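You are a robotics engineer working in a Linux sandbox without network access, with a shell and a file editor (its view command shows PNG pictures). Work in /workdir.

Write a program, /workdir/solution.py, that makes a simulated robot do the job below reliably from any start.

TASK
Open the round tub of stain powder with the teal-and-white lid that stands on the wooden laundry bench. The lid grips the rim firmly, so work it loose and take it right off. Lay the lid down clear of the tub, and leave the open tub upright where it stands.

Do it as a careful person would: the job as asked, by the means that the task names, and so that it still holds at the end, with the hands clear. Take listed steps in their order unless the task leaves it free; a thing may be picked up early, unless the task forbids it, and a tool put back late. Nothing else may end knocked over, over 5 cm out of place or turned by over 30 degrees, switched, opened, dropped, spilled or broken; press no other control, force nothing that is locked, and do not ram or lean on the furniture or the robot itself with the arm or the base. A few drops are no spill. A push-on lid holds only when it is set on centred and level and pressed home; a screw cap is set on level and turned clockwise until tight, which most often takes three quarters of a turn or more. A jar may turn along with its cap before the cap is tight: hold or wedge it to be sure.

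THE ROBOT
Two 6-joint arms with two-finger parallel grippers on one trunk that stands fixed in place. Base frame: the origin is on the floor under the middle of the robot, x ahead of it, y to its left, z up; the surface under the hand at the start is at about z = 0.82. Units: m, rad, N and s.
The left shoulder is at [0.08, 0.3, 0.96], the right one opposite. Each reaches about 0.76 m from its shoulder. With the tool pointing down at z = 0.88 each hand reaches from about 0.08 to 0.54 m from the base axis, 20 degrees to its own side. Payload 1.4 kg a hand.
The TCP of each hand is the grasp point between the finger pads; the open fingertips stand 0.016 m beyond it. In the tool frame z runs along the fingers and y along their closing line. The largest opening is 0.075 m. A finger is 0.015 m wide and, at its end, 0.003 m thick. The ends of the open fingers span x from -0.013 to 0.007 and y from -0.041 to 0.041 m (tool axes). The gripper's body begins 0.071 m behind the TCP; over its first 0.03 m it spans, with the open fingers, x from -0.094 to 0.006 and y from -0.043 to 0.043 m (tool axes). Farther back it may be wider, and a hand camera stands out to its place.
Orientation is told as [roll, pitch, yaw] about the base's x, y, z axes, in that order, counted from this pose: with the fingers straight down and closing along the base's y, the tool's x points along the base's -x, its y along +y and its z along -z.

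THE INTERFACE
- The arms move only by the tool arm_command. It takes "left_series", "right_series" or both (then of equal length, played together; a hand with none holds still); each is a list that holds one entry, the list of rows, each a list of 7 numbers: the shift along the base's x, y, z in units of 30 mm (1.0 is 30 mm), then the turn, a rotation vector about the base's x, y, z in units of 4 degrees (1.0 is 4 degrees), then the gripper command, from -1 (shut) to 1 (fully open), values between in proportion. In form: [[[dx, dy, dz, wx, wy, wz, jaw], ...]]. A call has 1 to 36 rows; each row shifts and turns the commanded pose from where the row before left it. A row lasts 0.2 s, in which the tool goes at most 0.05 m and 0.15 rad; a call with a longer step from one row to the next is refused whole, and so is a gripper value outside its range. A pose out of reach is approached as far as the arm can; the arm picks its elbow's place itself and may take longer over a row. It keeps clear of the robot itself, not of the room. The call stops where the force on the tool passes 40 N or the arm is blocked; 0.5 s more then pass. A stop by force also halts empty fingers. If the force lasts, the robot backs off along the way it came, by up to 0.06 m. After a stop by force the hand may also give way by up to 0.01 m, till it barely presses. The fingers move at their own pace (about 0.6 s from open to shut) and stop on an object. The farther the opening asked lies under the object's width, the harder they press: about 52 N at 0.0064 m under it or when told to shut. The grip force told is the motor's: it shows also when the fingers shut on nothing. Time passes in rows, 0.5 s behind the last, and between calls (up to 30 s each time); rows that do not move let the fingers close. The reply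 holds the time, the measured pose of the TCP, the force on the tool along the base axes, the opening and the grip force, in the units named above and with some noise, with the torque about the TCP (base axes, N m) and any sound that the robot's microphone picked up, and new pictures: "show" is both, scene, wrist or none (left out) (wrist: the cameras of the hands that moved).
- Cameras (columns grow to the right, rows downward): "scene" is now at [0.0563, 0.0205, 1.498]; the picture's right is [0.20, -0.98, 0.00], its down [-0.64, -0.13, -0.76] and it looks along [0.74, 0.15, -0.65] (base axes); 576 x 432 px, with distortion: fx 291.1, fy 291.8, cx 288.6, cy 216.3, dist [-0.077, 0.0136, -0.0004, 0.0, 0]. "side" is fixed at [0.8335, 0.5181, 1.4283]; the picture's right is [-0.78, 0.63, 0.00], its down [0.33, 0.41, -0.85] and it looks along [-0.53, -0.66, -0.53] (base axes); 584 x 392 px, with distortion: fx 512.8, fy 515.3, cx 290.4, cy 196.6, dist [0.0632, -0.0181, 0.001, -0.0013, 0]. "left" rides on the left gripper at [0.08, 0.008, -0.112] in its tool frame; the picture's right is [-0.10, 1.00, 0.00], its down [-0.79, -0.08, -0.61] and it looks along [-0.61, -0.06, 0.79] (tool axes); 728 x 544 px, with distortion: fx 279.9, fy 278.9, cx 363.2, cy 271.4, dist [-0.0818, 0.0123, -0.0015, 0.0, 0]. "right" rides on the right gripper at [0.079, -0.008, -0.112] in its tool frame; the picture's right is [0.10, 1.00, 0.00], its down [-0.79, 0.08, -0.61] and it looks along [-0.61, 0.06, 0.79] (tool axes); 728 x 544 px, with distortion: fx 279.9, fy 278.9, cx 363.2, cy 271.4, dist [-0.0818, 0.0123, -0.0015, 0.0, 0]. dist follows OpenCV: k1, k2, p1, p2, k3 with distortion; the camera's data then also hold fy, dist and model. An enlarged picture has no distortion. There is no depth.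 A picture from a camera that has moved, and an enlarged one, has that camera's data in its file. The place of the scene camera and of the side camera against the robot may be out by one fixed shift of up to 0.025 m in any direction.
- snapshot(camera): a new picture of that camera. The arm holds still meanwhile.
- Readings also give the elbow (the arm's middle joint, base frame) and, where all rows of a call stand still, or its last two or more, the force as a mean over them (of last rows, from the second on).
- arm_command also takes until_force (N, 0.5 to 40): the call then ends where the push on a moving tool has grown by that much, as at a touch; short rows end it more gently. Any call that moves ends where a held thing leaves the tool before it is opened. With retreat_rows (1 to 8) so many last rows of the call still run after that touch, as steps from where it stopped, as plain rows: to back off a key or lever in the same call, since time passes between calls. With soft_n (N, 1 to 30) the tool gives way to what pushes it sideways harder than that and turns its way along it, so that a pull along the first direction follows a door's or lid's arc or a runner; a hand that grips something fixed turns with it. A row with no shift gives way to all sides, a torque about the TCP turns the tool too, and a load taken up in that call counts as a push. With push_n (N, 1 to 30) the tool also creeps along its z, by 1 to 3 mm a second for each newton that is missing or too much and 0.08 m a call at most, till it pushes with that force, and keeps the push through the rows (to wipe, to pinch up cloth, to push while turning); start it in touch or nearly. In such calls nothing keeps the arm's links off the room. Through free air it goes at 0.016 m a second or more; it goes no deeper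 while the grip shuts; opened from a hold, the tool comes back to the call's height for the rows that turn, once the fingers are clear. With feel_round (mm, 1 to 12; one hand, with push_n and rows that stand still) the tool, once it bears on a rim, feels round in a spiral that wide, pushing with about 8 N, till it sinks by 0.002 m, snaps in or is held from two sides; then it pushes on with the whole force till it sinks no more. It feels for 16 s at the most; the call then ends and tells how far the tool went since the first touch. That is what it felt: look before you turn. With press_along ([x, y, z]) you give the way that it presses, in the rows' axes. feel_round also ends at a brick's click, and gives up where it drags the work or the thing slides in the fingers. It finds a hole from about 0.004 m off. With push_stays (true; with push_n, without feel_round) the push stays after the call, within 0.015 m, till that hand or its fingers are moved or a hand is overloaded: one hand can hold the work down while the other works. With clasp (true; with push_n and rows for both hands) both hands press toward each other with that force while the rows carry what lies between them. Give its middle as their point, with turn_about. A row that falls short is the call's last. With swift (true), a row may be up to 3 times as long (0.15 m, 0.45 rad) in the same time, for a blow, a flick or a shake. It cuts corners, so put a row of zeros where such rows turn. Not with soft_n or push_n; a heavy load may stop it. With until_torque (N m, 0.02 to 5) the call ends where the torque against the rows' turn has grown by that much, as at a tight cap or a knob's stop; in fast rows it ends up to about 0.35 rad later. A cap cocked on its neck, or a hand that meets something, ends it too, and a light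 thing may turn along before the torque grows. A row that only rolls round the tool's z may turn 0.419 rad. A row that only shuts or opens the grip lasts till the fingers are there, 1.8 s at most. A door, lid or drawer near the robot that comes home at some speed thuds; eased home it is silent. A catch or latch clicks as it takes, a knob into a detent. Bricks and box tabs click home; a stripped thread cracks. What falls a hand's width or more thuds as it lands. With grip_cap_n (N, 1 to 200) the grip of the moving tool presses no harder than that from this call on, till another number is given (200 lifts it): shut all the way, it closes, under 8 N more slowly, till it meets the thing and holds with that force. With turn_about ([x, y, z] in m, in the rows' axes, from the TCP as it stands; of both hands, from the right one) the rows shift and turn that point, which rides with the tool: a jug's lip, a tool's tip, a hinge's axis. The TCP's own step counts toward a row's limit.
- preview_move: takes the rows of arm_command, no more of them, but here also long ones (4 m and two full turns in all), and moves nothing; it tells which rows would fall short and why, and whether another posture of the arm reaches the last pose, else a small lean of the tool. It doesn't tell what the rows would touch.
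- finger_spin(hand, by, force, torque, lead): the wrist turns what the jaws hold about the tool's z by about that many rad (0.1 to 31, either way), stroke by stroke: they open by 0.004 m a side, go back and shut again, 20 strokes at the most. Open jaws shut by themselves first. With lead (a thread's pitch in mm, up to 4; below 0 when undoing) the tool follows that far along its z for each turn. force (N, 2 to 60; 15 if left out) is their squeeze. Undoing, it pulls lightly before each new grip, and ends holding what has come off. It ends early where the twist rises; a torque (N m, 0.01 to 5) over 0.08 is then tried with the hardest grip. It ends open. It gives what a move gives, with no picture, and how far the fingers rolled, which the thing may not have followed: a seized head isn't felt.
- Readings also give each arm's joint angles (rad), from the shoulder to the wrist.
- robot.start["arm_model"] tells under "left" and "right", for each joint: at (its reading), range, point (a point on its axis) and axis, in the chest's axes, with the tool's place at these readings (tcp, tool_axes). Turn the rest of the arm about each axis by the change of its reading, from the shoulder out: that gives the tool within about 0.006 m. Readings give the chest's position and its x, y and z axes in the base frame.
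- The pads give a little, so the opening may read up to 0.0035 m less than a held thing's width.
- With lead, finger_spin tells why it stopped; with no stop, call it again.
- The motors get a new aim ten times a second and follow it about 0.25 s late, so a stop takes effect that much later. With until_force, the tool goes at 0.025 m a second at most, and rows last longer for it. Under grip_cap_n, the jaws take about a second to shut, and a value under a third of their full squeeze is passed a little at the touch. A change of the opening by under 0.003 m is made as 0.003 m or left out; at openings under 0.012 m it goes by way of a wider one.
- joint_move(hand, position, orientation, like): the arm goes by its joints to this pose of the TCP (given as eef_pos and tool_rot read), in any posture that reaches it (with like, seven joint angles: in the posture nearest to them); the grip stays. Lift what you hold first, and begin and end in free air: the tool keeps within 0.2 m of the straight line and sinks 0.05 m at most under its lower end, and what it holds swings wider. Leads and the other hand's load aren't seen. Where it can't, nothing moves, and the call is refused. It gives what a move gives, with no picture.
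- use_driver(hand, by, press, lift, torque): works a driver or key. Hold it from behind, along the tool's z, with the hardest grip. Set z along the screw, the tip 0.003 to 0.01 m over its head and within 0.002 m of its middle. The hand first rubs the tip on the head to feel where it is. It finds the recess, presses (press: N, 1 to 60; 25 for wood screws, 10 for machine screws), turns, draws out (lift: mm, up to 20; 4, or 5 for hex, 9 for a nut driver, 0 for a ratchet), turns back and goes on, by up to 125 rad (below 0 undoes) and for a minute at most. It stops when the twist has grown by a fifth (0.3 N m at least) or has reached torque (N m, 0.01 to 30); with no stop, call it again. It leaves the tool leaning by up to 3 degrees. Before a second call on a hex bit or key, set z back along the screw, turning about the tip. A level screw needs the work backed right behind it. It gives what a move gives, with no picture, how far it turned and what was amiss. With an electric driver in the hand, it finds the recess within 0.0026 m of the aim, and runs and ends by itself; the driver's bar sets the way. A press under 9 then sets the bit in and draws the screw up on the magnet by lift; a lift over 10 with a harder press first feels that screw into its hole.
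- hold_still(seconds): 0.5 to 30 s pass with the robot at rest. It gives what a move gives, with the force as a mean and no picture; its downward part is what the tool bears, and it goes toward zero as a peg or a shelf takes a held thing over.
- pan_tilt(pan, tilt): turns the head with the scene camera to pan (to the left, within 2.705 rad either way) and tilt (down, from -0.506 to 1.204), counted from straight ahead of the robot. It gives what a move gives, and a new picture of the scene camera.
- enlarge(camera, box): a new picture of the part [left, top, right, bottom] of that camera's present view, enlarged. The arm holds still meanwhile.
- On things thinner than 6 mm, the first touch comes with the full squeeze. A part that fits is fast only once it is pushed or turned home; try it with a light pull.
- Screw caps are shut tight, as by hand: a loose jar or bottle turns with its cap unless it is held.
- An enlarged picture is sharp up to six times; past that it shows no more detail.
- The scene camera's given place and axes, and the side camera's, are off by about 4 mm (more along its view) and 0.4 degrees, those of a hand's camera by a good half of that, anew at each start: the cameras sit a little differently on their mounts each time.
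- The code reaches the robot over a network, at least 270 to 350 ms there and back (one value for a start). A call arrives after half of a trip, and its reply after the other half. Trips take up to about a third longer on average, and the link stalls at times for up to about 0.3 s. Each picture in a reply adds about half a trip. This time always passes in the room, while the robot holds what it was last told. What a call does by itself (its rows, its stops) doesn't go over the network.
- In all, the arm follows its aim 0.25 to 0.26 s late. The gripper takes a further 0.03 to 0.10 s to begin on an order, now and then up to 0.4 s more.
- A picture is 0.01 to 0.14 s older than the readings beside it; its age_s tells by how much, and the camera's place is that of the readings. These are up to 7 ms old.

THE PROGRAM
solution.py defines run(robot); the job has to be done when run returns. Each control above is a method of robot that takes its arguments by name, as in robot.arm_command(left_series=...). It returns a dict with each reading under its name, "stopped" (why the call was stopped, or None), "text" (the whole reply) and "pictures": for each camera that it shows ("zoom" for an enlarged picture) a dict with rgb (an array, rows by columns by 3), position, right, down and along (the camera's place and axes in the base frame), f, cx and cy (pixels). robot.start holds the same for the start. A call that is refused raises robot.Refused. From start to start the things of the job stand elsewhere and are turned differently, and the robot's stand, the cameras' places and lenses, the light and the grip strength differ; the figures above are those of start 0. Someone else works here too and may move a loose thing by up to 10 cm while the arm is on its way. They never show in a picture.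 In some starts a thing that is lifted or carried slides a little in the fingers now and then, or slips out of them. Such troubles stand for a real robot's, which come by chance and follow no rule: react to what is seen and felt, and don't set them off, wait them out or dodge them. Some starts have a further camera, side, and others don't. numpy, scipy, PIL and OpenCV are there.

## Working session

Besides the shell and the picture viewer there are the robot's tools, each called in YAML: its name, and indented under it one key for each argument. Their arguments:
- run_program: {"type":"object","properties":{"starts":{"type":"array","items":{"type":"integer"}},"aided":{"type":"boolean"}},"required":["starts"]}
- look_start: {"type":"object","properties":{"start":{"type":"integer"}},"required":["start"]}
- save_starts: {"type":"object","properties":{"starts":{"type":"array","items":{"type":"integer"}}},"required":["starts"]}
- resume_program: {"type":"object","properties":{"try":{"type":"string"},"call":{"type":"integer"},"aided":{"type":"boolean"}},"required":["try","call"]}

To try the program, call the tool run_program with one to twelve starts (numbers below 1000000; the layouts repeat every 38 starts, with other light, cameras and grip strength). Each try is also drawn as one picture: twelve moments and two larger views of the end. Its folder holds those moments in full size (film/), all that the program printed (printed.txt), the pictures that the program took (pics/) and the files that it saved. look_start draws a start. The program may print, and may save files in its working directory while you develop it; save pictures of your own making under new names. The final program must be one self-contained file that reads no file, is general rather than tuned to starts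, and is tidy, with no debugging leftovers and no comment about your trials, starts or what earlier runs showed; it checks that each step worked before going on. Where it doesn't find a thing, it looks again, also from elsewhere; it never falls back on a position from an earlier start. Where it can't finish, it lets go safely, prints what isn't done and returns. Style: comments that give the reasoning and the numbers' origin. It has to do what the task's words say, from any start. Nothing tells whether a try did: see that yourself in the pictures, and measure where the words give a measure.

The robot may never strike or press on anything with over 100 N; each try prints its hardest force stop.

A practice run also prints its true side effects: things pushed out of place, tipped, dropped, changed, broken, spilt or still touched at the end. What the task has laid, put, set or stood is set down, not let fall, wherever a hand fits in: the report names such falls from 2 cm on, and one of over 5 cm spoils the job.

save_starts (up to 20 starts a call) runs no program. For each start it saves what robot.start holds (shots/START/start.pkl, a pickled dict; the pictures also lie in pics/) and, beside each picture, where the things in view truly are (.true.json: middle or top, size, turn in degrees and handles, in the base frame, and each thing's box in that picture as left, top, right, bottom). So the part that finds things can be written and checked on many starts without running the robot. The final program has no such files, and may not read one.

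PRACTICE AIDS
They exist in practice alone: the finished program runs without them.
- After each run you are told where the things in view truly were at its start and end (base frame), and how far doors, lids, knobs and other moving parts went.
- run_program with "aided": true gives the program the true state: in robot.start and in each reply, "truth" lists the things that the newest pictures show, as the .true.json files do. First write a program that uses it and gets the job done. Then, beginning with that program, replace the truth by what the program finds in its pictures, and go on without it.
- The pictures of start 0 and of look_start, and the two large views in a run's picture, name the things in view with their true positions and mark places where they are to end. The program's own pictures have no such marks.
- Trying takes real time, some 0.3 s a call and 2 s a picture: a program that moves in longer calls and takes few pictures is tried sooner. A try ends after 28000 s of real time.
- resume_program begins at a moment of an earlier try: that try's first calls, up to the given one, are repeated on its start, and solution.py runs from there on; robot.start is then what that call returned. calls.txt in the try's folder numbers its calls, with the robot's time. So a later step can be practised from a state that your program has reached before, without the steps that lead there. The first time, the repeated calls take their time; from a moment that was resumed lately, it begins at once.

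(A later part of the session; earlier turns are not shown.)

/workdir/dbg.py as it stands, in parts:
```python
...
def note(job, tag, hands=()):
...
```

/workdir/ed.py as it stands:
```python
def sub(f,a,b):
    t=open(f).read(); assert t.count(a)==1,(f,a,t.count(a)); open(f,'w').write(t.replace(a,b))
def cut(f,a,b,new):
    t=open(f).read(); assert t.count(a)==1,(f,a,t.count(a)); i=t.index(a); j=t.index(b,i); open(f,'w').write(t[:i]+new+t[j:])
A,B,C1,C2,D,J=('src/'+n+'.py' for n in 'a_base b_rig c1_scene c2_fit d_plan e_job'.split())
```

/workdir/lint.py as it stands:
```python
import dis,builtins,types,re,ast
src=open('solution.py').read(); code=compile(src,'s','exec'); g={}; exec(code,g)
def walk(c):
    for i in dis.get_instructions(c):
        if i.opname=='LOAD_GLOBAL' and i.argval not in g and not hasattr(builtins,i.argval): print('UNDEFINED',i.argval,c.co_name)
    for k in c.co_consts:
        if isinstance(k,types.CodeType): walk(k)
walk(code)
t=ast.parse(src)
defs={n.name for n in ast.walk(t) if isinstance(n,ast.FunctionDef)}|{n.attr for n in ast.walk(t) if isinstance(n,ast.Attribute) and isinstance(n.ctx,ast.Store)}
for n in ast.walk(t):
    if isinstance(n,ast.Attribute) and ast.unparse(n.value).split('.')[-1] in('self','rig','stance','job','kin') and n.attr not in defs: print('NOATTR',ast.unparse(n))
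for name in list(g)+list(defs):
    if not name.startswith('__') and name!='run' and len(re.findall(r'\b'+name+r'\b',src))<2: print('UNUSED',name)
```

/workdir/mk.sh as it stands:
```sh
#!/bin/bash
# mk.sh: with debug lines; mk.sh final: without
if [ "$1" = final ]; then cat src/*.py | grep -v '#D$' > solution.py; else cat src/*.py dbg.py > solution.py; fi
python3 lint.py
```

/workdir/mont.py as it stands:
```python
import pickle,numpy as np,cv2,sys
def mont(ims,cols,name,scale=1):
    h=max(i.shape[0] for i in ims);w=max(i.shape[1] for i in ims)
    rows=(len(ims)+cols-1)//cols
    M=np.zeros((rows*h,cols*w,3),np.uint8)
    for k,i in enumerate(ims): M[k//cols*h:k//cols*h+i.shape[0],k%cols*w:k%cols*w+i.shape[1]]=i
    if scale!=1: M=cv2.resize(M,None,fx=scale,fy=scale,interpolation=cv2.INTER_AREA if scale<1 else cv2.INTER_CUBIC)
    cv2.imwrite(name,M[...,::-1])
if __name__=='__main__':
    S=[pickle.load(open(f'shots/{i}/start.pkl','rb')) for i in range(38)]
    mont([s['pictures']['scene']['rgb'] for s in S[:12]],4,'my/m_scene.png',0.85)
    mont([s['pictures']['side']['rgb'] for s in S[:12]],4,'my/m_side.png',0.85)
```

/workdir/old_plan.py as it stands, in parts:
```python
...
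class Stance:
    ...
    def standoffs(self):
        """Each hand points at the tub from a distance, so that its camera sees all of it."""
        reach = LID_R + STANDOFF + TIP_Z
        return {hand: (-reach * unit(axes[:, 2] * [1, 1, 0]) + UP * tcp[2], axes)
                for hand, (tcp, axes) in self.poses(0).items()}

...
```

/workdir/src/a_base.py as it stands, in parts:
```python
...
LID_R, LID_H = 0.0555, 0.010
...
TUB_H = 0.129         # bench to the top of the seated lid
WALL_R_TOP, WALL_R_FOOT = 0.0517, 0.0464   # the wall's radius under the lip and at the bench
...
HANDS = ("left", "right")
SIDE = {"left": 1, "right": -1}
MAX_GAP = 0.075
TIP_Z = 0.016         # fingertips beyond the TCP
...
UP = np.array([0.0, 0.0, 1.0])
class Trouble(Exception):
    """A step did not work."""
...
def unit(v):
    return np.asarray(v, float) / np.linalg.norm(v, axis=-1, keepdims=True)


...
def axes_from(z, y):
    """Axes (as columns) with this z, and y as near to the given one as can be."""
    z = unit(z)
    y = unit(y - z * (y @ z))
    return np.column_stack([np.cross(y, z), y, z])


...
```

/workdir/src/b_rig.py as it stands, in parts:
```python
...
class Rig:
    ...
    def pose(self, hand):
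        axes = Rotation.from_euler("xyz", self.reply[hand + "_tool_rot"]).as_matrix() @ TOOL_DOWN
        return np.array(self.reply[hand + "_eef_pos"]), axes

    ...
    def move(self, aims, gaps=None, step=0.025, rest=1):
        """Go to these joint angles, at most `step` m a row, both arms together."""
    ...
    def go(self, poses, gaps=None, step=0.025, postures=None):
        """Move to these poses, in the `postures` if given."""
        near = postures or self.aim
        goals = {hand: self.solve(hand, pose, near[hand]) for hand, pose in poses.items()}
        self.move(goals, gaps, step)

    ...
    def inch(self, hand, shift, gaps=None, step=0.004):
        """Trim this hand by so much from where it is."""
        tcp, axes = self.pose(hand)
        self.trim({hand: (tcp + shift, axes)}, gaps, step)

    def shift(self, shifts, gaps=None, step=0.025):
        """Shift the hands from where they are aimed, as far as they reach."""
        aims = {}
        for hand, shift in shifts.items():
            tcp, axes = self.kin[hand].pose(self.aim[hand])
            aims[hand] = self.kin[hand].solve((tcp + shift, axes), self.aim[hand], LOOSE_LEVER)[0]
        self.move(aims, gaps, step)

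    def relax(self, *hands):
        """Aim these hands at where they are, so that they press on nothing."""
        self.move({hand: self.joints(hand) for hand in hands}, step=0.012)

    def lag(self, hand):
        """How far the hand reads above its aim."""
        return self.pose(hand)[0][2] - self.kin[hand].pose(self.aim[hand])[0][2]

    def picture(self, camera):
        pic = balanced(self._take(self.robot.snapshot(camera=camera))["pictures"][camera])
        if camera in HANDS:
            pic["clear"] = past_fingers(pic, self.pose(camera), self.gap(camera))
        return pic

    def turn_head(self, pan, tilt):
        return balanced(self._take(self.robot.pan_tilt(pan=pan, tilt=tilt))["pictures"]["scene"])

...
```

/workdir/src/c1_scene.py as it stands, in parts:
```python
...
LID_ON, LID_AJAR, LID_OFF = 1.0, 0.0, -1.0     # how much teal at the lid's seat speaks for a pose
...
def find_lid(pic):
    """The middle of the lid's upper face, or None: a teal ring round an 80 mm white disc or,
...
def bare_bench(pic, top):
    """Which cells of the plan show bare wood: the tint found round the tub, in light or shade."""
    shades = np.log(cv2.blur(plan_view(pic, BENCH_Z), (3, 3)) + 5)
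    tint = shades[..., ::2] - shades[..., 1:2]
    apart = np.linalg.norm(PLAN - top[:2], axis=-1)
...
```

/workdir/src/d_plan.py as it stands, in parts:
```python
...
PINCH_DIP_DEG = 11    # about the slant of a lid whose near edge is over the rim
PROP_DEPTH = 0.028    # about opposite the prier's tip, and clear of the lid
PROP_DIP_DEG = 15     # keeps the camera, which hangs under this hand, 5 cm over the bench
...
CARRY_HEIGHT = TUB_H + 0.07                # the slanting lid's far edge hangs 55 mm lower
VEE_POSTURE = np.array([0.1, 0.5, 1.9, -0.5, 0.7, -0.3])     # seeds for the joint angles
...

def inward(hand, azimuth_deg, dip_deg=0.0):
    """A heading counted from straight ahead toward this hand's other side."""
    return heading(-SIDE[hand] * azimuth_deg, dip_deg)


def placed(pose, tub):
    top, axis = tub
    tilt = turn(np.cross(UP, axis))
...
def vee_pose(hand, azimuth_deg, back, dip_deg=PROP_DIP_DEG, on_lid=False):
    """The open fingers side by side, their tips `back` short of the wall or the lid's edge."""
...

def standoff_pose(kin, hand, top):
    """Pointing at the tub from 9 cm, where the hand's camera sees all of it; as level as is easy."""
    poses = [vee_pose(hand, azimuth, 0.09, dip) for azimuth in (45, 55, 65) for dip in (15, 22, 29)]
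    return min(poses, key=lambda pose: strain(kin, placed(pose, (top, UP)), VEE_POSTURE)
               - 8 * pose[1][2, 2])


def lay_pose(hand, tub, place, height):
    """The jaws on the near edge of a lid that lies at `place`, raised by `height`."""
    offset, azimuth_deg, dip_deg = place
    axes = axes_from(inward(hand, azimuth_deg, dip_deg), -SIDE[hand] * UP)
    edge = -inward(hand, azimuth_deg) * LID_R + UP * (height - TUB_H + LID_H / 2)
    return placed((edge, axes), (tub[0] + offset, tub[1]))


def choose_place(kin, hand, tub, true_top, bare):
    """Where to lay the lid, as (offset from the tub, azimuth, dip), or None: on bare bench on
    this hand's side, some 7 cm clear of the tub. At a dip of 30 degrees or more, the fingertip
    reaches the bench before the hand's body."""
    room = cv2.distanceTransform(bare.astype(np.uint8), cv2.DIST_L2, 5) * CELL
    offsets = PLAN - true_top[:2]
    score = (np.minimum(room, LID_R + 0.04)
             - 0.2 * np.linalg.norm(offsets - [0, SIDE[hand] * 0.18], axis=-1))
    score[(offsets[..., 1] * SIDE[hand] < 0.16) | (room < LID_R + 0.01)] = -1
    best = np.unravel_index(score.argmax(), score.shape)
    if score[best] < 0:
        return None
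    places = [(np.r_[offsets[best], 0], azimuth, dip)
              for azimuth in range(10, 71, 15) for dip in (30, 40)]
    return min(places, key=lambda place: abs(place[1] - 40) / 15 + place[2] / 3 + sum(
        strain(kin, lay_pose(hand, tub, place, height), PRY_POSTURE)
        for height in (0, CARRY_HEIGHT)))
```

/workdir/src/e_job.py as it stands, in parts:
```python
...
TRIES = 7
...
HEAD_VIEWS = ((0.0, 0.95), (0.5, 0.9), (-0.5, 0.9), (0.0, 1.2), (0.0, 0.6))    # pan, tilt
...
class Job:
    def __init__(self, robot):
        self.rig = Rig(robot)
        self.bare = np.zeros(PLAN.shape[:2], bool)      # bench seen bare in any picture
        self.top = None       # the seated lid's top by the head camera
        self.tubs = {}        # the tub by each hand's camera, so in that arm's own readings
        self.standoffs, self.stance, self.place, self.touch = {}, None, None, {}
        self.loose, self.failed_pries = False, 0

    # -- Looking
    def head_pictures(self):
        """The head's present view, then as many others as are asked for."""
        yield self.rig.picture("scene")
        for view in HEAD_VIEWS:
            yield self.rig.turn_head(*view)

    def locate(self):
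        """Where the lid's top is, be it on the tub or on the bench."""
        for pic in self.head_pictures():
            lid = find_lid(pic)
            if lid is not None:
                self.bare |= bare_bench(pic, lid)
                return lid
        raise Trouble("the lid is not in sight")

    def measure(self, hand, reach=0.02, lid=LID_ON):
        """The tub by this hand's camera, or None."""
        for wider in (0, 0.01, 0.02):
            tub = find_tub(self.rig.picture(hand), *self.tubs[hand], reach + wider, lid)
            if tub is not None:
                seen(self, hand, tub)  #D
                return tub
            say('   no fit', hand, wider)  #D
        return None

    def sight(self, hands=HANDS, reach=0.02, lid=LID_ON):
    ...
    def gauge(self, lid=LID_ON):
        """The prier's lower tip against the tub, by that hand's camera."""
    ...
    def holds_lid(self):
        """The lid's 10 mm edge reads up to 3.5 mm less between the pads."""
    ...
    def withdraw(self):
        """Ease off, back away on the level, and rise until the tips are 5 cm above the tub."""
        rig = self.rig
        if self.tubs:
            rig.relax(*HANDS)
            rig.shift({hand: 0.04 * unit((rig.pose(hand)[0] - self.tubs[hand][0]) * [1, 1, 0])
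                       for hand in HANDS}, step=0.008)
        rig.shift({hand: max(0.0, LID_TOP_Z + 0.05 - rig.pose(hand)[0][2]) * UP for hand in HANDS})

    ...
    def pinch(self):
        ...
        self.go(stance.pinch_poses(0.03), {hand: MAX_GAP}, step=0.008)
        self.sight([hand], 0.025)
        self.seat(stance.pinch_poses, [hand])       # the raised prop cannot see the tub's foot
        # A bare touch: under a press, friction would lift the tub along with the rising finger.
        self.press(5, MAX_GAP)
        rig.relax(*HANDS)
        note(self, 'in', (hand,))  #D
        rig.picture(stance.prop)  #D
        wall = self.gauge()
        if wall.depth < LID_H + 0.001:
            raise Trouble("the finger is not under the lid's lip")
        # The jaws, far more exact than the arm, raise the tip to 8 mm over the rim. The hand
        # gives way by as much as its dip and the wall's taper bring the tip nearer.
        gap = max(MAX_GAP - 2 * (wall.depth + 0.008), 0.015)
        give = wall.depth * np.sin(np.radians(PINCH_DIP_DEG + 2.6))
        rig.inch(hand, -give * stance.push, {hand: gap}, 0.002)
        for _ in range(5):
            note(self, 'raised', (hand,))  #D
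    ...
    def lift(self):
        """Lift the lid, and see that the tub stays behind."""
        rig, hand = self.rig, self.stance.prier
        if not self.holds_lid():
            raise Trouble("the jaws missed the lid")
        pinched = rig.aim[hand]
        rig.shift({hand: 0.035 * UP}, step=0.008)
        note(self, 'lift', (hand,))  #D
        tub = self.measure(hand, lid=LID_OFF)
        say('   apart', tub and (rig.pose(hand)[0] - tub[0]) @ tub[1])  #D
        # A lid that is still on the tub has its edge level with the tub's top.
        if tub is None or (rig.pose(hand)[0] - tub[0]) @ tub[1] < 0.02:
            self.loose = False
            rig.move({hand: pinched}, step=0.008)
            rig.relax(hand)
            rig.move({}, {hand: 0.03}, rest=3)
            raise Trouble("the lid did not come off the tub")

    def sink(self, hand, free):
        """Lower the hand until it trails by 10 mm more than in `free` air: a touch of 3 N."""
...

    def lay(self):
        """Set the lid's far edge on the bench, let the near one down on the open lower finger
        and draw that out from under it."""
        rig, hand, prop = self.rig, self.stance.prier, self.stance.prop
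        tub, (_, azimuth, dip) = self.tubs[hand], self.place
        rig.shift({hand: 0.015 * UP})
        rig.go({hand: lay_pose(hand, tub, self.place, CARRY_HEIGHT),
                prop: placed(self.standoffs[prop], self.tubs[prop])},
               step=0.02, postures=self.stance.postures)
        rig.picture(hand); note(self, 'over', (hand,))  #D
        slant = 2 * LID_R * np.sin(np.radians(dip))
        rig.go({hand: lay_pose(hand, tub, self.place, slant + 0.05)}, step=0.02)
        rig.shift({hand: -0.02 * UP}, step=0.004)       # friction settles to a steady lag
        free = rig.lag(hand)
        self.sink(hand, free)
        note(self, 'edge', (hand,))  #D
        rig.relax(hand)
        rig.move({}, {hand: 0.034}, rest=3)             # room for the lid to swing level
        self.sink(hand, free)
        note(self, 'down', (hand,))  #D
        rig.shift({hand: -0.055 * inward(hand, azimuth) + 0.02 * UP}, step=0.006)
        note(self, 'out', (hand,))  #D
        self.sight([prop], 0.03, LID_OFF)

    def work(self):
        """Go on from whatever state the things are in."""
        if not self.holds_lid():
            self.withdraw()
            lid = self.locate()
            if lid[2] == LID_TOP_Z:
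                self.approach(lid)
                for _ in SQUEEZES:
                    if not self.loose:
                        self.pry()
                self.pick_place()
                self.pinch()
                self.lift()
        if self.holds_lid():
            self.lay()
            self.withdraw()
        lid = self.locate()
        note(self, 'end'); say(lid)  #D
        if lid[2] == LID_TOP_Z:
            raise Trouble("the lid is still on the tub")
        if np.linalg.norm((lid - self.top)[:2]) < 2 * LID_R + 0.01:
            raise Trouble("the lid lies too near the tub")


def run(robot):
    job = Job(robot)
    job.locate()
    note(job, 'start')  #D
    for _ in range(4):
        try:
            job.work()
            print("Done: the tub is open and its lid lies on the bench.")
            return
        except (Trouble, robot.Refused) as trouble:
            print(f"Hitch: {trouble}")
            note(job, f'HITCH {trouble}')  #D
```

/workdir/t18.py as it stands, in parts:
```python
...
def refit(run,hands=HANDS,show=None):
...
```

```bash
cd /workdir && cat t18.py; cat mv2.py crop.py; ls runs | tail -20; cat runs/033_start60/dbg.txt
```

```text
# refit logged pictures: t18.py RUN... ; prints per picture: time, stage, tip's way out of the wall, depth, tilt toward camera
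from t15 import *
def refit(run,hands=HANDS,show=None):
    n=int(run.split('start')[1]); K=kins(n%38); L=logs(run); txt=open(f'runs/{run}/dbg.txt').read()
    prier='right' if '] right push' in txt else 'left'; prev={}; rng=np.random.default_rng(1); out={h:[] for h in HANDS}; ng=0; ims=[]
    for f,l in pairs(run):
        h=l['hand']
        if h not in hands: continue
        e=[x for x in L if x['t']<=l['t']][-1]; pose=K[h].pose(np.array(e[h][1])); by='/'.join(l['by'])
        lid=LID_ON; gap=0.075
        if h==prier and h in prev and 'pinch' not in by: gap=0.001
        if by=='gauge/pinch':
            ng+=1
            if ng>1: lid=LID_AJAR; gap=0.02
        if by.startswith(('work','lay')): lid=LID_OFF; gap=0.009 if h==prier else 0.075
        pic=balanced(load(f)); pic['clear']=past_fingers(pic,pose,gap)
        g=prev.get(h,(np.array(l['top'])+rng.uniform(-.02,.02,3),UP))
        r=find_tub(pic,*g,0.045 if h not in prev else 0.025,lid)
        if r is None: out[h].append(f"{l['t']:.0f}:NONE"); continue
        prev[h]=r; tip=pose[0]+pose[1]@(lower_tip(h,gap) if h==prier else PROP_POINT)-r[0]
        rad=np.linalg.norm(np.cross(tip,r[1])); d=-tip@r[1]
        if h!=prier: rad+=0.0163
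        tow=unit((pic['position']-r[0])*[1,1,0])
        out[h].append(f"{'*' if by.startswith('gauge') or (h!=prier and by=='pry/work' and l['t']<40) else ''}{(rad-wall_radius(d))*1e3:.0f}/{np.degrees(r[1]@tow):.0f}")
        if show and show[0]<=l['t']<=show[1]:
            px,ok,found=fit_tub.last; im=cv2.resize(np.clip(pic['rgb']+(1-pic['clear'])[...,None]*[40,0,40],0,255).astype(np.uint8),None,fx=2,fy=2)
            for p,o in zip(px,ok): cv2.circle(im,(int(p[0]*2+1),int(p[1]*2+1)),2,(0,255,0) if o else (255,0,0),-1)
            lo=np.maximum(px.min(0)*2-70,0).astype(int); hi=(px.max(0)*2+70).astype(int); im=cv2.resize(im[lo[1]:hi[1],lo[0]:hi[0]],(480,440))
            cv2.putText(im,f[5:-4].replace('/pics',''),(5,16),0,0.55,(255,255,0),1); ims.append(im)
    for h in hands: print(run,'PRY ' if h==prier else 'prop',*out[h],flush=True)
    return ims
if __name__=='__main__':
    from multiprocessing import Pool
    Pool(2).map(refit,[r[5:] for a in sys.argv[1:] for r in sorted(glob.glob(f'runs/{a}*')) if glob.glob(r+'/seen.jsonl')],1)
import sys,cv2,glob
from mont import mont
cols=int(sys.argv[1]); sc=float(sys.argv[2]); ims=[]
for a in sys.argv[3:]:
    for f in sorted(glob.glob(a)):
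        im=cv2.imread(f)[...,::-1].copy(); cv2.putText(im,f.replace('runs/','').replace('/pics','')[:-4],(5,22),0,0.8,(255,255,0),2); ims.append(im)
mont(ims,cols,'my/v.png',sc)
import sys,cv2,glob
from mont import mont
cols=int(sys.argv[1]); sc=float(sys.argv[2]); x0,y0,x1,y1=map(int,sys.argv[3].split(',')); ims=[]
for a in sys.argv[4:]:
    for f in sorted(glob.glob(a)):
        im=cv2.resize(cv2.imread(f)[y0:y1,x0:x1,::-1],None,fx=sc,fy=sc,interpolation=cv2.INTER_CUBIC); cv2.putText(im,f.replace('runs/','').replace('/pics','')[:-4],(5,16),0,0.55,(255,255,0),1); ims.append(im)
mont(ims,cols,'my/v.png',1)
029_start44
030_start44
030_start50
030_start51
030_start52
030_start53
030_start54
030_start55
030_start56
031_start44
031_start51
032_start44
032_start50
032_start54
033_start57
033_start58
033_start59
033_start60
033_start61
033_start62
start t0 tub 618 1 883 y-15 t0 lid 618 1 944 y-15 t0 
high t8  
standoff t10  
[ 0.644 -0.01   0.949] left push 80 dip -6 skew 24
35mm t19  
   miss l [ 2 -1 -1] 1 r [ 1 -5  4] 1
   miss l [ 1 -1  2] 1 r [1 0 2] 1
touch t30 tub 618 1 883 y-14 t0 lid 618 1 944 y-14 t0 
N16 t34 tub 618 2 883 y-14 t0 lid 618 2 944 y-14 t0 
   prop d28 out5.9 d30 out1.0
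   depth 23.8 out -1.2 lean 5.6
opened0.004 tilt0 loose True t38 tub 619 2 883 y-14 t1 lid 619 1 946 y-14 t1 heard: pop
back t47 tub 619 3 883 y-14 t0 lid 619 2 945 y-14 t0 
   place [ 0.646 -0.01   0.949] (array([-0.008,  0.18 ,  0.   ]), 40, 30)
   miss l [0 0 6] 1 r [-3 -3 -2] 1
   miss l [-1  0  2] 1 r [-3 -3 -2] 1
touch t61 tub 619 2 883 y-14 t0 lid 619 3 945 y-13 t0 
in t64 e2 ez-0 gap75 tub 620 1 883 y-15 t0 lid 620 2 945 y-13 t0 
   depth 20.6 out 4.7 lean -13.1
raised t68 e3 ez-3 gap18 tub 621 1 883 y-16 t0 lid 621 0 953 y-13 t11 
   depth -4.6 out 2.3 lean -12.8
raised t71 e2 ez1 gap18 tub 621 1 883 y-16 t0 lid 621 0 955 y-13 t12 
   depth -5.8 out -6.6 lean -13.0
pinch t77 e1 ez0 gap9 tub 621 1 883 y-16 t0 lid 621 -1 956 y-13 t14 
lift t80 e11 ez-11 gap9 tub 621 1 883 y-16 t0 lid 621 0 971 y-12 t23 
   apart 0.0437937468596052
HITCH stopped in row 8 (left hand): the held thing left the tool; the commanded pose is now the measured one t85 tub 621 1 883 y-16 t0 lid 582 169 826 y58 t178 
HITCH the lid is not in sight t101 tub 621 1 883 y-16 t0 lid 583 169 825 y57 t180 
HITCH the lid is not in sight t117  
HITCH the lid is not in sight t133  
```

```bash
cd /workdir && ./mk.sh && cat > t19.py <<'E'
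from t18 import *
from mont import mont
ims=refit('032_start44',show=(50,80))
mont(ims[:8],4,'my/v.png',1)
E
python3 t19.py; cat runs/032_start44/dbg.txt
```

```text
UNUSED TRIES
UNUSED shares
032_start44 prop 104/-4 28/-1 16/-1 14/-1 *0/-1 25/-1 92/-3
032_start44 PRY  85/-3 45/-0 14/-1 14/-0 *5/-0 21/-0 30/-4 12/-4 9/-5 *7/-7 *13/-7 *7/-7 *-10/-7 -10/-7
start t0 tub 610 -122 883 y72 t0 lid 610 -122 944 y72 t0 
high t8  
standoff t10  
[ 0.604 -0.114  0.949] right push 70 dip -6 skew 32
35mm t18  
   miss r [ 1 -2  1] 0 l [4 3 4] 1
   miss r [ 2 -3  3] 1 l [2 2 2] 0
touch t29 tub 611 -122 883 y72 t0 lid 611 -122 944 y72 t0 
N16 t33 tub 611 -120 883 y71 t0 lid 611 -120 944 y71 t0 
   prop d28 out-2.2 d28 out2.3
   depth 23.3 out 5.8 lean 5.5
opened0.012 tilt0 loose True t40 tub 612 -120 883 y71 t0 lid 612 -119 946 y71 t0 heard: pop
back t49 tub 611 -119 883 y69 t0 lid 611 -119 945 y69 t0 
   place [ 0.606 -0.112  0.949] (array([ 0.  , -0.18,  0.  ]), 40, 30)
   miss r [ 0 -5  6] 1 l [1 0 7] 1
   miss r [ 1 -1  6] 0 l [1 0 2] 1
touch t62 tub 614 -115 883 y69 t0 lid 614 -116 945 y71 t0 
in t65 e2 ez1 gap75 tub 615 -115 883 y69 t0 lid 615 -116 945 y71 t0 
   depth 14.6 out 17.4 lean -9.9
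raised t68 e4 ez-1 gap29 tub 616 -115 883 y70 t0 lid 617 -115 950 y72 t7 
   depth -4.8 out 12.5 lean -14.1
raised t71 e3 ez2 gap29 tub 616 -115 883 y70 t0 lid 617 -115 952 y72 t9 
   depth -13.7 out 24.0 lean -9.4
raised t74 e4 ez1 gap29 tub 616 -115 883 y70 t0 lid 617 -114 954 y72 t12 
   depth -14.9 out -4.6 lean -13.6
pinch t80 e2 ez2 gap8 tub 616 -115 883 y70 t0 lid 617 -111 960 y72 t19 
lift t82 e9 ez-9 gap8 tub 616 -115 883 y70 t0 lid 618 -111 984 y72 t20 
   apart 0.06437756188337816
over t86 e10 ez-10 gap8 tub 616 -115 883 y70 t0 lid 613 -269 980 y48 t37 
-2 -1 -1 3 9 15 edge t100 e25 ez24 gap8 tub 616 -115 883 y70 t0 lid 608 -278 855 y46 t34 
-2 -0 -1 -1 -1 5 13 down t113 e23 ez22 gap34 tub 616 -115 883 y70 t0 lid 607 -280 834 y50 t10 
out t116 e8 ez3 gap34 tub 616 -115 883 y70 t0 lid 602 -278 825 y44 t0 
end t122  
[ 0.592 -0.27   0.83 ]
```

View /workdir/my/v.png

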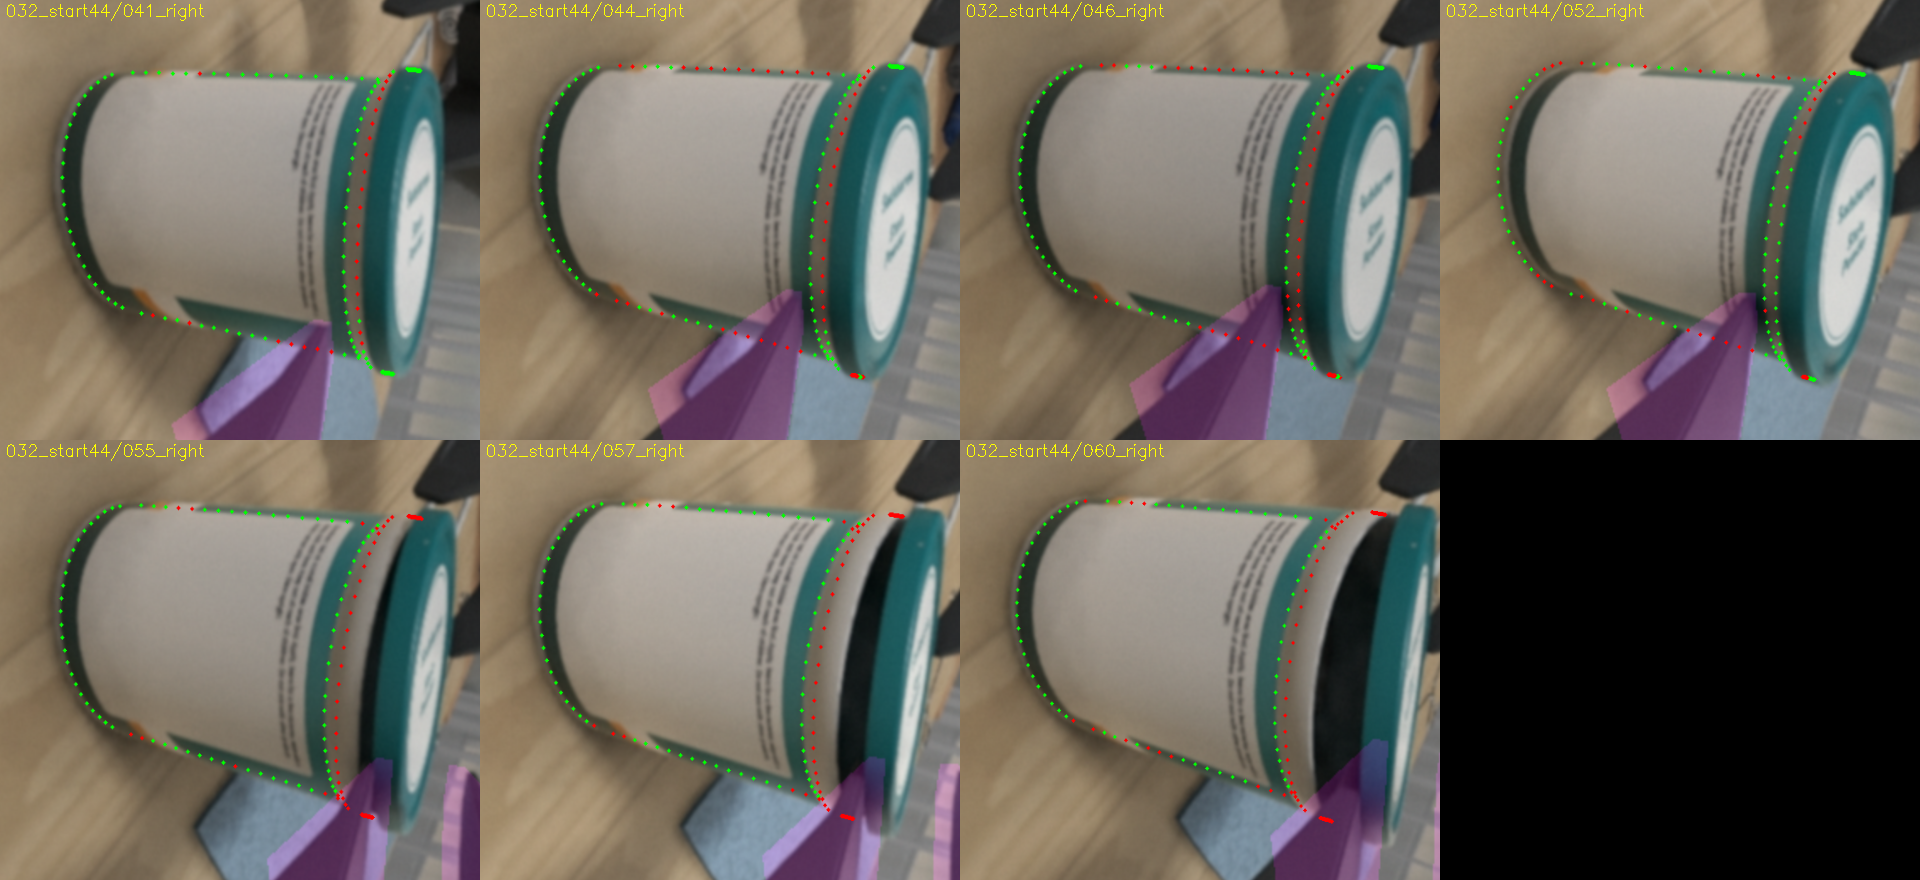

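```bash
cd /workdir && cat > t19.py <<'E'
from t18 import *
from mont import mont
ims=refit('033_start58',show=(60,80))
mont(ims[:4],4,'my/v.png',0.8)
E
python3 t19.py; grep -A8 '^in ' runs/033_start58/dbg.txt; python3 mv2.py 4 0.75 shots/{1,5,9,13,17,21,25,29}/pics/000_scene.png
```

```text
033_start58 PRY  78/-1 33/0 17/-0 14/-0 *2/-1 23/-1 30/-1 18/-3 14/-1 *11/-5 *9/-5 *2/-5 -9/-2
033_start58 prop 89/1 35/2 16/2 13/2 *0/2 24/2 88/2
in t68 e1 ez-0 gap75 tub 579 -59 883 y-70 t0 lid 579 -53 948 y-71 t5 
   depth 20.5 out 5.2 lean -11.8
raised t72 e2 ez1 gap18 tub 579 -60 883 y-70 t0 lid 580 -56 958 y-70 t9 
   depth -7.9 out 0.7 lean -11.8
raised t74 e2 ez-0 gap18 tub 579 -60 883 y-70 t0 lid 579 -56 959 y-70 t10 
   depth -8.0 out -6.3 lean -12.3
pinch t81 e1 ez1 gap8 tub 579 -60 883 y-70 t0 lid 579 -57 962 y-70 t12 
lift t83 e13 ez-13 gap8 tub 579 -60 883 y-70 t0 lid 579 -56 981 y-70 t14 
   apart 0.043244786437198986
```

View /workdir/my/v.png

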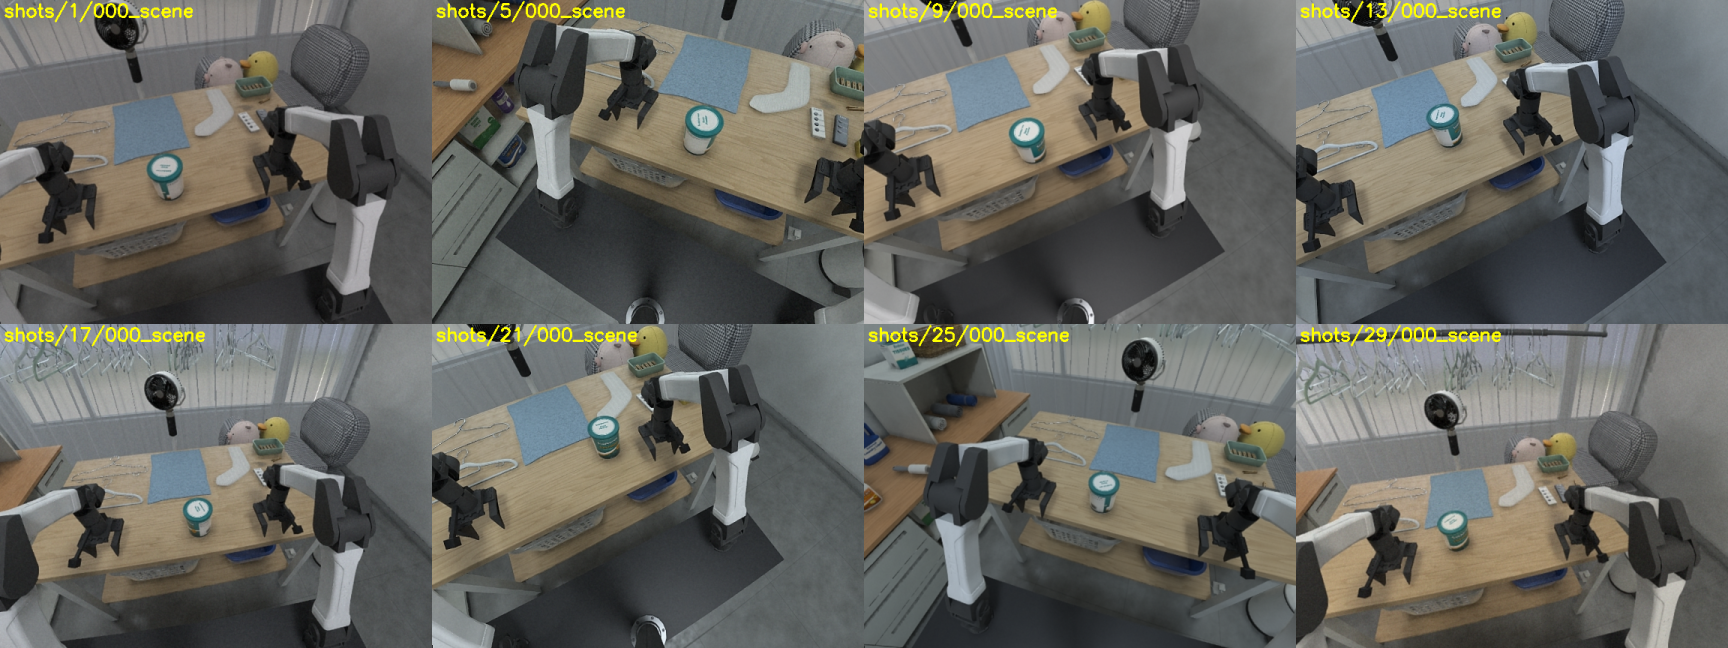

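```bash
cd /workdir && cat > e1.py <<'E'
from ed import *
cut(J,'''        wall = self.gauge()
''','''        rig.relax(*HANDS)
        self.go({stance.prop''','''        wall = self.gauge(LID_AJAR)
        if wall.depth < LID_H + 0.001:
            raise Trouble("the finger is not under the lid's lip")
        # The jaws, far more exact than the arm, raise the tip over the rim. The hand gives way
        # by as much as its dip and the wall's taper bring the tip nearer.
        gap = max(MAX_GAP - 2 * (wall.depth + OVER_RIM), 0.016)
        give = wall.depth * np.sin(np.radians(PINCH_DIP_DEG + 2.6))
        rig.inch(hand, -give * stance.push, {hand: gap}, 0.002)
        slid = 0.0
        for _ in range(5):
            note(self, 'raised', (hand,))  #D
            tip = self.gauge(LID_AJAR)
            inside = np.clip(wall.radius - tip.radius, 0, slid)
            if inside > 0.6 * PINCH_REACH:
                break
            way = PINCH_REACH - inside if tip.depth < -0.003 else 0.0     # else it meets the rim
            rig.inch(hand, way * stance.push + (tip.depth + OVER_RIM) * UP)
            slid += way
''')
sub(D,'''PROP_DEPTH = 0.028''','''OVER_RIM = 0.009      # the lower finger thickens by about this over the length that slides in
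PINCH_REACH = 0.02    # inside the rim: the lid's edge then lies in the middle of the pads
PROP_DEPTH = 0.028''')
sub(J,'''rig.move({}, {hand: 0.034}, rest=3) ''','''rig.move({}, {hand: 0.042}, rest=3) ''')
sub(J,'''-0.055 * inward(hand, azimuth) + 0.02 * UP''','''-0.065 * inward(hand, azimuth) + 0.02 * UP''')
cut(J,'''    def head_pictures(self):''','''    def locate(self):''','''    def head_pictures(self):
        """The head's present view; if more are asked for, others, with the hands out of the way."""
        yield self.rig.picture("scene")
        self.rig.go({hand: park_pose(hand) for hand in HANDS},
                    postures=dict.fromkeys(HANDS, VEE_POSTURE))
        for view in HEAD_VIEWS:
            yield self.rig.turn_head(*view)

''')
sub(D,'''def standoff_pose(''','''def park_pose(hand):
    """High and to the side, off the head's lines of sight to the bench."""
    return np.array([0.35, SIDE[hand] * 0.45, 1.08]), vee_pose(hand, 0, 0, 35)[1]


def standoff_pose(''')
t=open(J).read(); i=t.index('def run(robot):')
t=t[:i].rstrip('\n')+'''

    def let_go(self):
        """Set a lid that is still held on whatever is below it, and take the hands away."""
        if self.holds_lid():
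            self.set_down()
        self.withdraw()


def run(robot):
    job = Job(robot)
    for _ in range(TRIES):
        try:
            job.work()
            print("Done: the tub is open and its lid lies on the bench.")
            return
        except (Trouble, robot.Refused) as trouble:
            print(f"A step did not work: {trouble}.")
            note(job, f'HITCH {trouble}')  #D
    try:
        job.let_go()
    except (Trouble, robot.Refused) as trouble:
        print(f"The hands could not be taken clear: {trouble}.")
    print("Not done: the lid has not been laid down clear of the open, upright tub.")
'''
open(J,'w').write(t)
cut(J,'''    def lay(self):''','''    def work(self):''','''    def set_down(self):
        """Set the lid's far edge on the bench, let the near one down on the open lower finger
        and draw that out from under it."""
        rig, hand = self.rig, self.stance.prier
        rig.shift({hand: -0.02 * UP}, step=0.004)       # friction settles to a steady lag
        free = rig.lag(hand)
        self.sink(hand, free)
        note(self, 'edge', (hand,))  #D
        rig.relax(hand)
        rig.move({}, {hand: 0.042}, rest=3)             # room for the lid to swing level
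        self.sink(hand, free)
        note(self, 'down', (hand,))  #D
        ahead = unit(rig.pose(hand)[1][:, 2] * [1, 1, 0])
        rig.shift({hand: -0.065 * ahead + 0.02 * UP}, step=0.006)
        note(self, 'out', (hand,))  #D

    def lay(self):
        """Carry the lid to its place and set it down, and see that the open tub still stands."""
        rig, hand, prop = self.rig, self.stance.prier, self.stance.prop
        rig.shift({hand: 0.015 * UP})
        rig.go({hand: lay_pose(hand, self.tubs[hand], self.place, CARRY_HEIGHT),
                prop: placed(self.standoffs[prop], self.tubs[prop])},
               step=0.02, postures=self.stance.postures)
        rig.picture(hand); note(self, 'over', (hand,))  #D
        slant = 2 * LID_R * np.sin(np.radians(self.place.dip_deg))
        rig.go({hand: lay_pose(hand, self.tubs[hand], self.place, slant + 0.05)}, step=0.02)
        self.set_down()
        self.sight([prop], 0.03, LID_OFF)

''')
sub(D,'''    offset, azimuth_deg, dip_deg = place
    axes = axes_from(inward(hand, azimuth_deg, dip_deg), -SIDE[hand] * UP)
    edge = -inward(hand, azimuth_deg) * LID_R + UP * (height - TUB_H + LID_H / 2)
    return placed((edge, axes), (tub[0] + offset, tub[1]))''','''    axes = axes_from(inward(hand, place.azimuth_deg, place.dip_deg), -SIDE[hand] * UP)
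    grip = (TIP_Z + WALL_R_TOP - PINCH_REACH) * -inward(hand, place.azimuth_deg)
    return placed((grip + UP * (height - TUB_H + LID_H / 2), axes), (tub[0] + place.offset, tub[1]))''')
sub(D,'''    """Where to lay the lid, as (offset from the tub, azimuth, dip), or None: on bare bench on
    this hand's side, some 7 cm clear of the tub. At a dip of 30 degrees or more, the fingertip
    reaches the bench before the hand's body."""''','''    """Where to lay the lid, or None: on bare bench on this hand's side, some 7 cm clear of the
    tub. At a dip of 30 degrees or more, the fingertip reaches the bench before the hand's body."""''')
sub(D,'''    places = [(np.r_[offsets[best], 0], azimuth, dip)''','''    places = [Place(np.r_[offsets[best], 0], azimuth, dip)''')
sub(D,'''abs(place[1] - 40) / 15 + place[2] / 3 + sum(''','''abs(place.azimuth_deg - 40) / 15 + place.dip_deg / 3 + sum(''')
sub(D,'''

def inward(''','''
# Where the lid is laid, counted from the tub, and the heading of the hand that lays it.
Place = namedtuple("Place", "offset azimuth_deg dip_deg")


def inward(''')
sub(J,'''        self.top = None       # the seated lid's top by the head camera
''','''        self.top = None       # the seated lid's top by the head camera
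''')
sub(J,'''        if not self.holds_lid():
            self.withdraw()
            lid = self.locate()''','''        if self.top is None:
            self.survey(self.rig.picture("scene"))
            note(self, 'start')  #D
        if not self.holds_lid():
            self.withdraw()
            lid = self.locate()''')
cut(J,'''    def locate(self):''','''    def measure(''','''    def survey(self, pic):
        """The lid's top in this picture of the head's, or None; also notes the bare bench."""
        lid = find_lid(pic)
        if lid is not None:
            self.bare |= bare_bench(pic, lid)
        return lid

    def locate(self):
        """Where the lid's top is, be it on the tub or on the bench."""
        for pic in self.head_pictures():
            lid = self.survey(pic)
            if lid is not None:
                return lid
        raise Trouble("the lid is not in sight")

''')
E
python3 e1.py && ./mk.sh
```

```text
UNUSED shares
```

run_program:
  starts: [60,62]
  aided: true

```text
start 60: the program ran to its end; ended at 124 s after 77 calls; force stops 0; side effects: none; picture: runs/037_start60/film.png
truly, at the start (base frame, m): stain powder tub middle [0.618, 0.001, 0.883], turned -15.0 degrees; drying rack remote middle [0.717, -0.438, 0.827], turned -92.0 degrees; lid middle [0.618, 0.001, 0.944], turned -15.0 degrees; fan remote middle [0.709, -0.522, 0.827], turned -101.0 degrees; sponge middle [0.639, -0.616, 0.836]; plastic hanger middle [0.837, 0.369, 0.823], turned -96.0 degrees; fan remote power button middle [0.744, -0.521, 0.836], slid to -0.0 (shut 0.0, open 0.002)
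truly, at the end (base frame, m): stain powder tub middle [0.621, 0.002, 0.883], turned -15.0 degrees; lid middle [0.61, 0.18, 0.825], turned 20.0 degrees; plastic hanger middle [0.837, 0.369, 0.823], turned -96.0 degrees
truly, parts that move: fan remote power button slides from 0 (shut) to 2 (open) mm: -0 at the start, -0 to -0 on the way, -0 at the end; rack light button slides from 0 (shut) to 2 (open) mm: -0 at the start, -0 to -0 on the way, -0 at the end; rack down button slides from 0 (shut) to 2 (open) mm: -0 at the start, -0 to -0 on the way, -0 at the end
Done: the tub is open and its lid lies on the bench.

start 62: the program ran to its end; ended at 119 s after 78 calls; force stops 0; side effects: none; picture: runs/037_start62/film.png
truly, at the start (base frame, m): stain powder tub middle [0.555, 0.045, 0.883], turned 4.0 degrees; lid middle [0.555, 0.045, 0.944], turned 4.0 degrees; rack light button middle [0.733, -0.374, 0.836], slid to -0.0 (shut 0.0, open 0.002); plastic hanger middle [0.771, 0.439, 0.823], turned -87.0 degrees; rack down button middle [0.757, -0.371, 0.836], slid to -0.0 (shut 0.0, open 0.002); drying rack remote middle [0.774, -0.377, 0.827], turned -83.0 degrees; rack stop button middle [0.782, -0.368, 0.836], slid to -0.0 (shut 0.0, open 0.002); fan swing button middle [0.763, -0.453, 0.836], slid to -0.0 (shut 0.0, open 0.002); rack up button middle [0.807, -0.365, 0.836], slid to -0.0 (shut 0.0, open 0.002); fan remote middle [0.778, -0.462, 0.827], turned -92.0 degrees; fan speed button middle [0.788, -0.454, 0.836], slid to -0.0 (shut 0.0, open 0.002); sponge middle [0.724, -0.565, 0.836]; fan remote power button middle [0.813, -0.455, 0.836], slid to -0.0 (shut 0.0, open 0.002)
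truly, at the end (base frame, m): stain powder tub middle [0.557, 0.047, 0.883], turned 7.0 degrees; lid middle [0.556, -0.121, 0.825], turned -32.0 degrees; rack light button middle [0.733, -0.374, 0.836], slid to -0.0 (shut 0.0, open 0.002); rack down button middle [0.757, -0.371, 0.836], slid to -0.0 (shut 0.0, open 0.002); rack stop button middle [0.782, -0.368, 0.836], slid to -0.0 (shut 0.0, open 0.002); drying rack remote middle [0.774, -0.377, 0.827], turned -83.0 degrees; rack up button middle [0.807, -0.365, 0.836], slid to -0.0 (shut 0.0, open 0.002); fan swing button middle [0.763, -0.453, 0.836], slid to -0.0 (shut 0.0, open 0.002); plastic hanger middle [0.771, 0.439, 0.823], turned -87.0 degrees; fan speed button middle [0.788, -0.454, 0.836], slid to -0.0 (shut 0.0, open 0.002); fan remote middle [0.778, -0.462, 0.827], turned -92.0 degrees; fan remote power button middle [0.813, -0.455, 0.836], slid to -0.0 (shut 0.0, open 0.002); sponge middle [0.724, -0.565, 0.836]
truly, parts that move: rack light button slides from 0 (shut) to 2 (open) mm: -0 at the start, -0 to -0 on the way, -0 at the end; rack down button slides from 0 (shut) to 2 (open) mm: -0 at the start, -0 to -0 on the way, -0 at the end; rack stop button slides from 0 (shut) to 2 (open) mm: -0 at the start, -0 to -0 on the way, -0 at the end; fan swing button slides from 0 (shut) to 2 (open) mm: -0 at the start, -0 to -0 on the way, -0 at the end; rack up button slides from 0 (shut) to 2 (open) mm: -0 at the start, -0 to -0 on the way, -0 at the end; fan speed button slides from 0 (shut) to 2 (open) mm: -0 at the start, -0 to -0 on the way, -0 at the end; fan remote power button slides from 0 (shut) to 2 (open) mm: -0 at the start, -0 to -0 on the way, -0 at the end
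Done: the tub is open and its lid lies on the bench.
```

```bash
cd /workdir && for s in 60 62; do sed -n '/^in /,$p' runs/037_start$s/dbg.txt; done; ls runs/037_start60/pics | grep png | tr '\n' ' '
```

```text
in t64 e2 ez-0 gap75 tub 619 2 883 y-14 t0 lid 619 3 945 y-12 t0 
   depth 19.8 out 3.2 lean -12.2
raised t67 e1 ez0 gap18 tub 621 2 883 y-15 t0 lid 620 -1 955 y-12 t13 
   depth -8.8 out -0.4 lean -12.0
raised t71 e3 ez-1 gap18 tub 621 2 883 y-15 t0 lid 620 -1 956 y-12 t14 
   depth -8.4 out -16.4 lean -12.4
pinch t77 e1 ez-0 gap8 tub 621 2 883 y-15 t0 lid 620 -2 958 y-11 t17 
lift t79 e17 ez-17 gap8 tub 621 2 883 y-15 t0 lid 620 -2 975 y-11 t17 
   apart 0.04113856371664635
over t85 e6 ez-5 gap8 tub 621 2 883 y-15 t0 lid 607 179 994 y25 t35 
0 1 1 -1 2 8 14 edge t100 e21 ez21 gap8 tub 621 2 883 y-15 t0 lid 611 178 854 y24 t32 
1 -0 0 1 3 11 down t113 e18 ez17 gap42 tub 621 2 883 y-15 t0 lid 612 180 832 y19 t7 
out t116 e5 ez-2 gap42 tub 621 2 883 y-15 t0 lid 610 180 825 y20 t0 
end t123  
[0.632 0.17  0.83 ]
in t63 e3 ez-0 gap75 tub 556 47 883 y6 t0 lid 556 47 945 y9 t0 
   depth 18.4 out 4.3 lean -10.7
raised t66 e2 ez1 gap20 tub 557 47 883 y7 t0 lid 556 48 955 y9 t11 
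   depth -9.6 out 1.2 lean -10.6
raised t69 e3 ez1 gap20 tub 557 47 883 y7 t0 lid 556 48 956 y9 t12 
   depth -9.8 out -14.6 lean -11.5
pinch t75 e1 ez-0 gap8 tub 557 47 883 y7 t0 lid 556 49 958 y9 t16 
lift t77 e15 ez-15 gap8 tub 557 47 883 y7 t0 lid 557 49 977 y8 t16 
   apart 0.043794502315378986
over t82 e6 ez-3 gap8 tub 557 47 883 y7 t0 lid 553 -120 994 y-36 t34 
-0 2 -0 0 5 10 edge t96 e15 ez13 gap8 tub 557 47 883 y7 t0 lid 555 -120 852 y-35 t31 
-3 -2 -1 0 8 15 down t108 e19 ez18 gap42 tub 557 47 883 y7 t0 lid 557 -121 831 y-32 t7 
out t111 e8 ez-1 gap42 tub 557 47 883 y7 t0 lid 556 -121 825 y-32 t0 
end t118  
[ 0.562 -0.118  0.83 ]
000_left.png 000_right.png 000_scene.png 000_side.png 001_scene.png 003_scene.png 005_scene.png 007_left.png 008_right.png 011_left.png 012_right.png 014_left.png 015_right.png 018_left.png 019_right.png 024_right.png 025_left.png 034_left.png 035_right.png 037_scene.png 039_left.png 042_left.png 044_left.png 049_right.png 050_left.png 053_left.png 055_left.png 062_left.png 066_left.png 090_right.png 095_scene.png 
```

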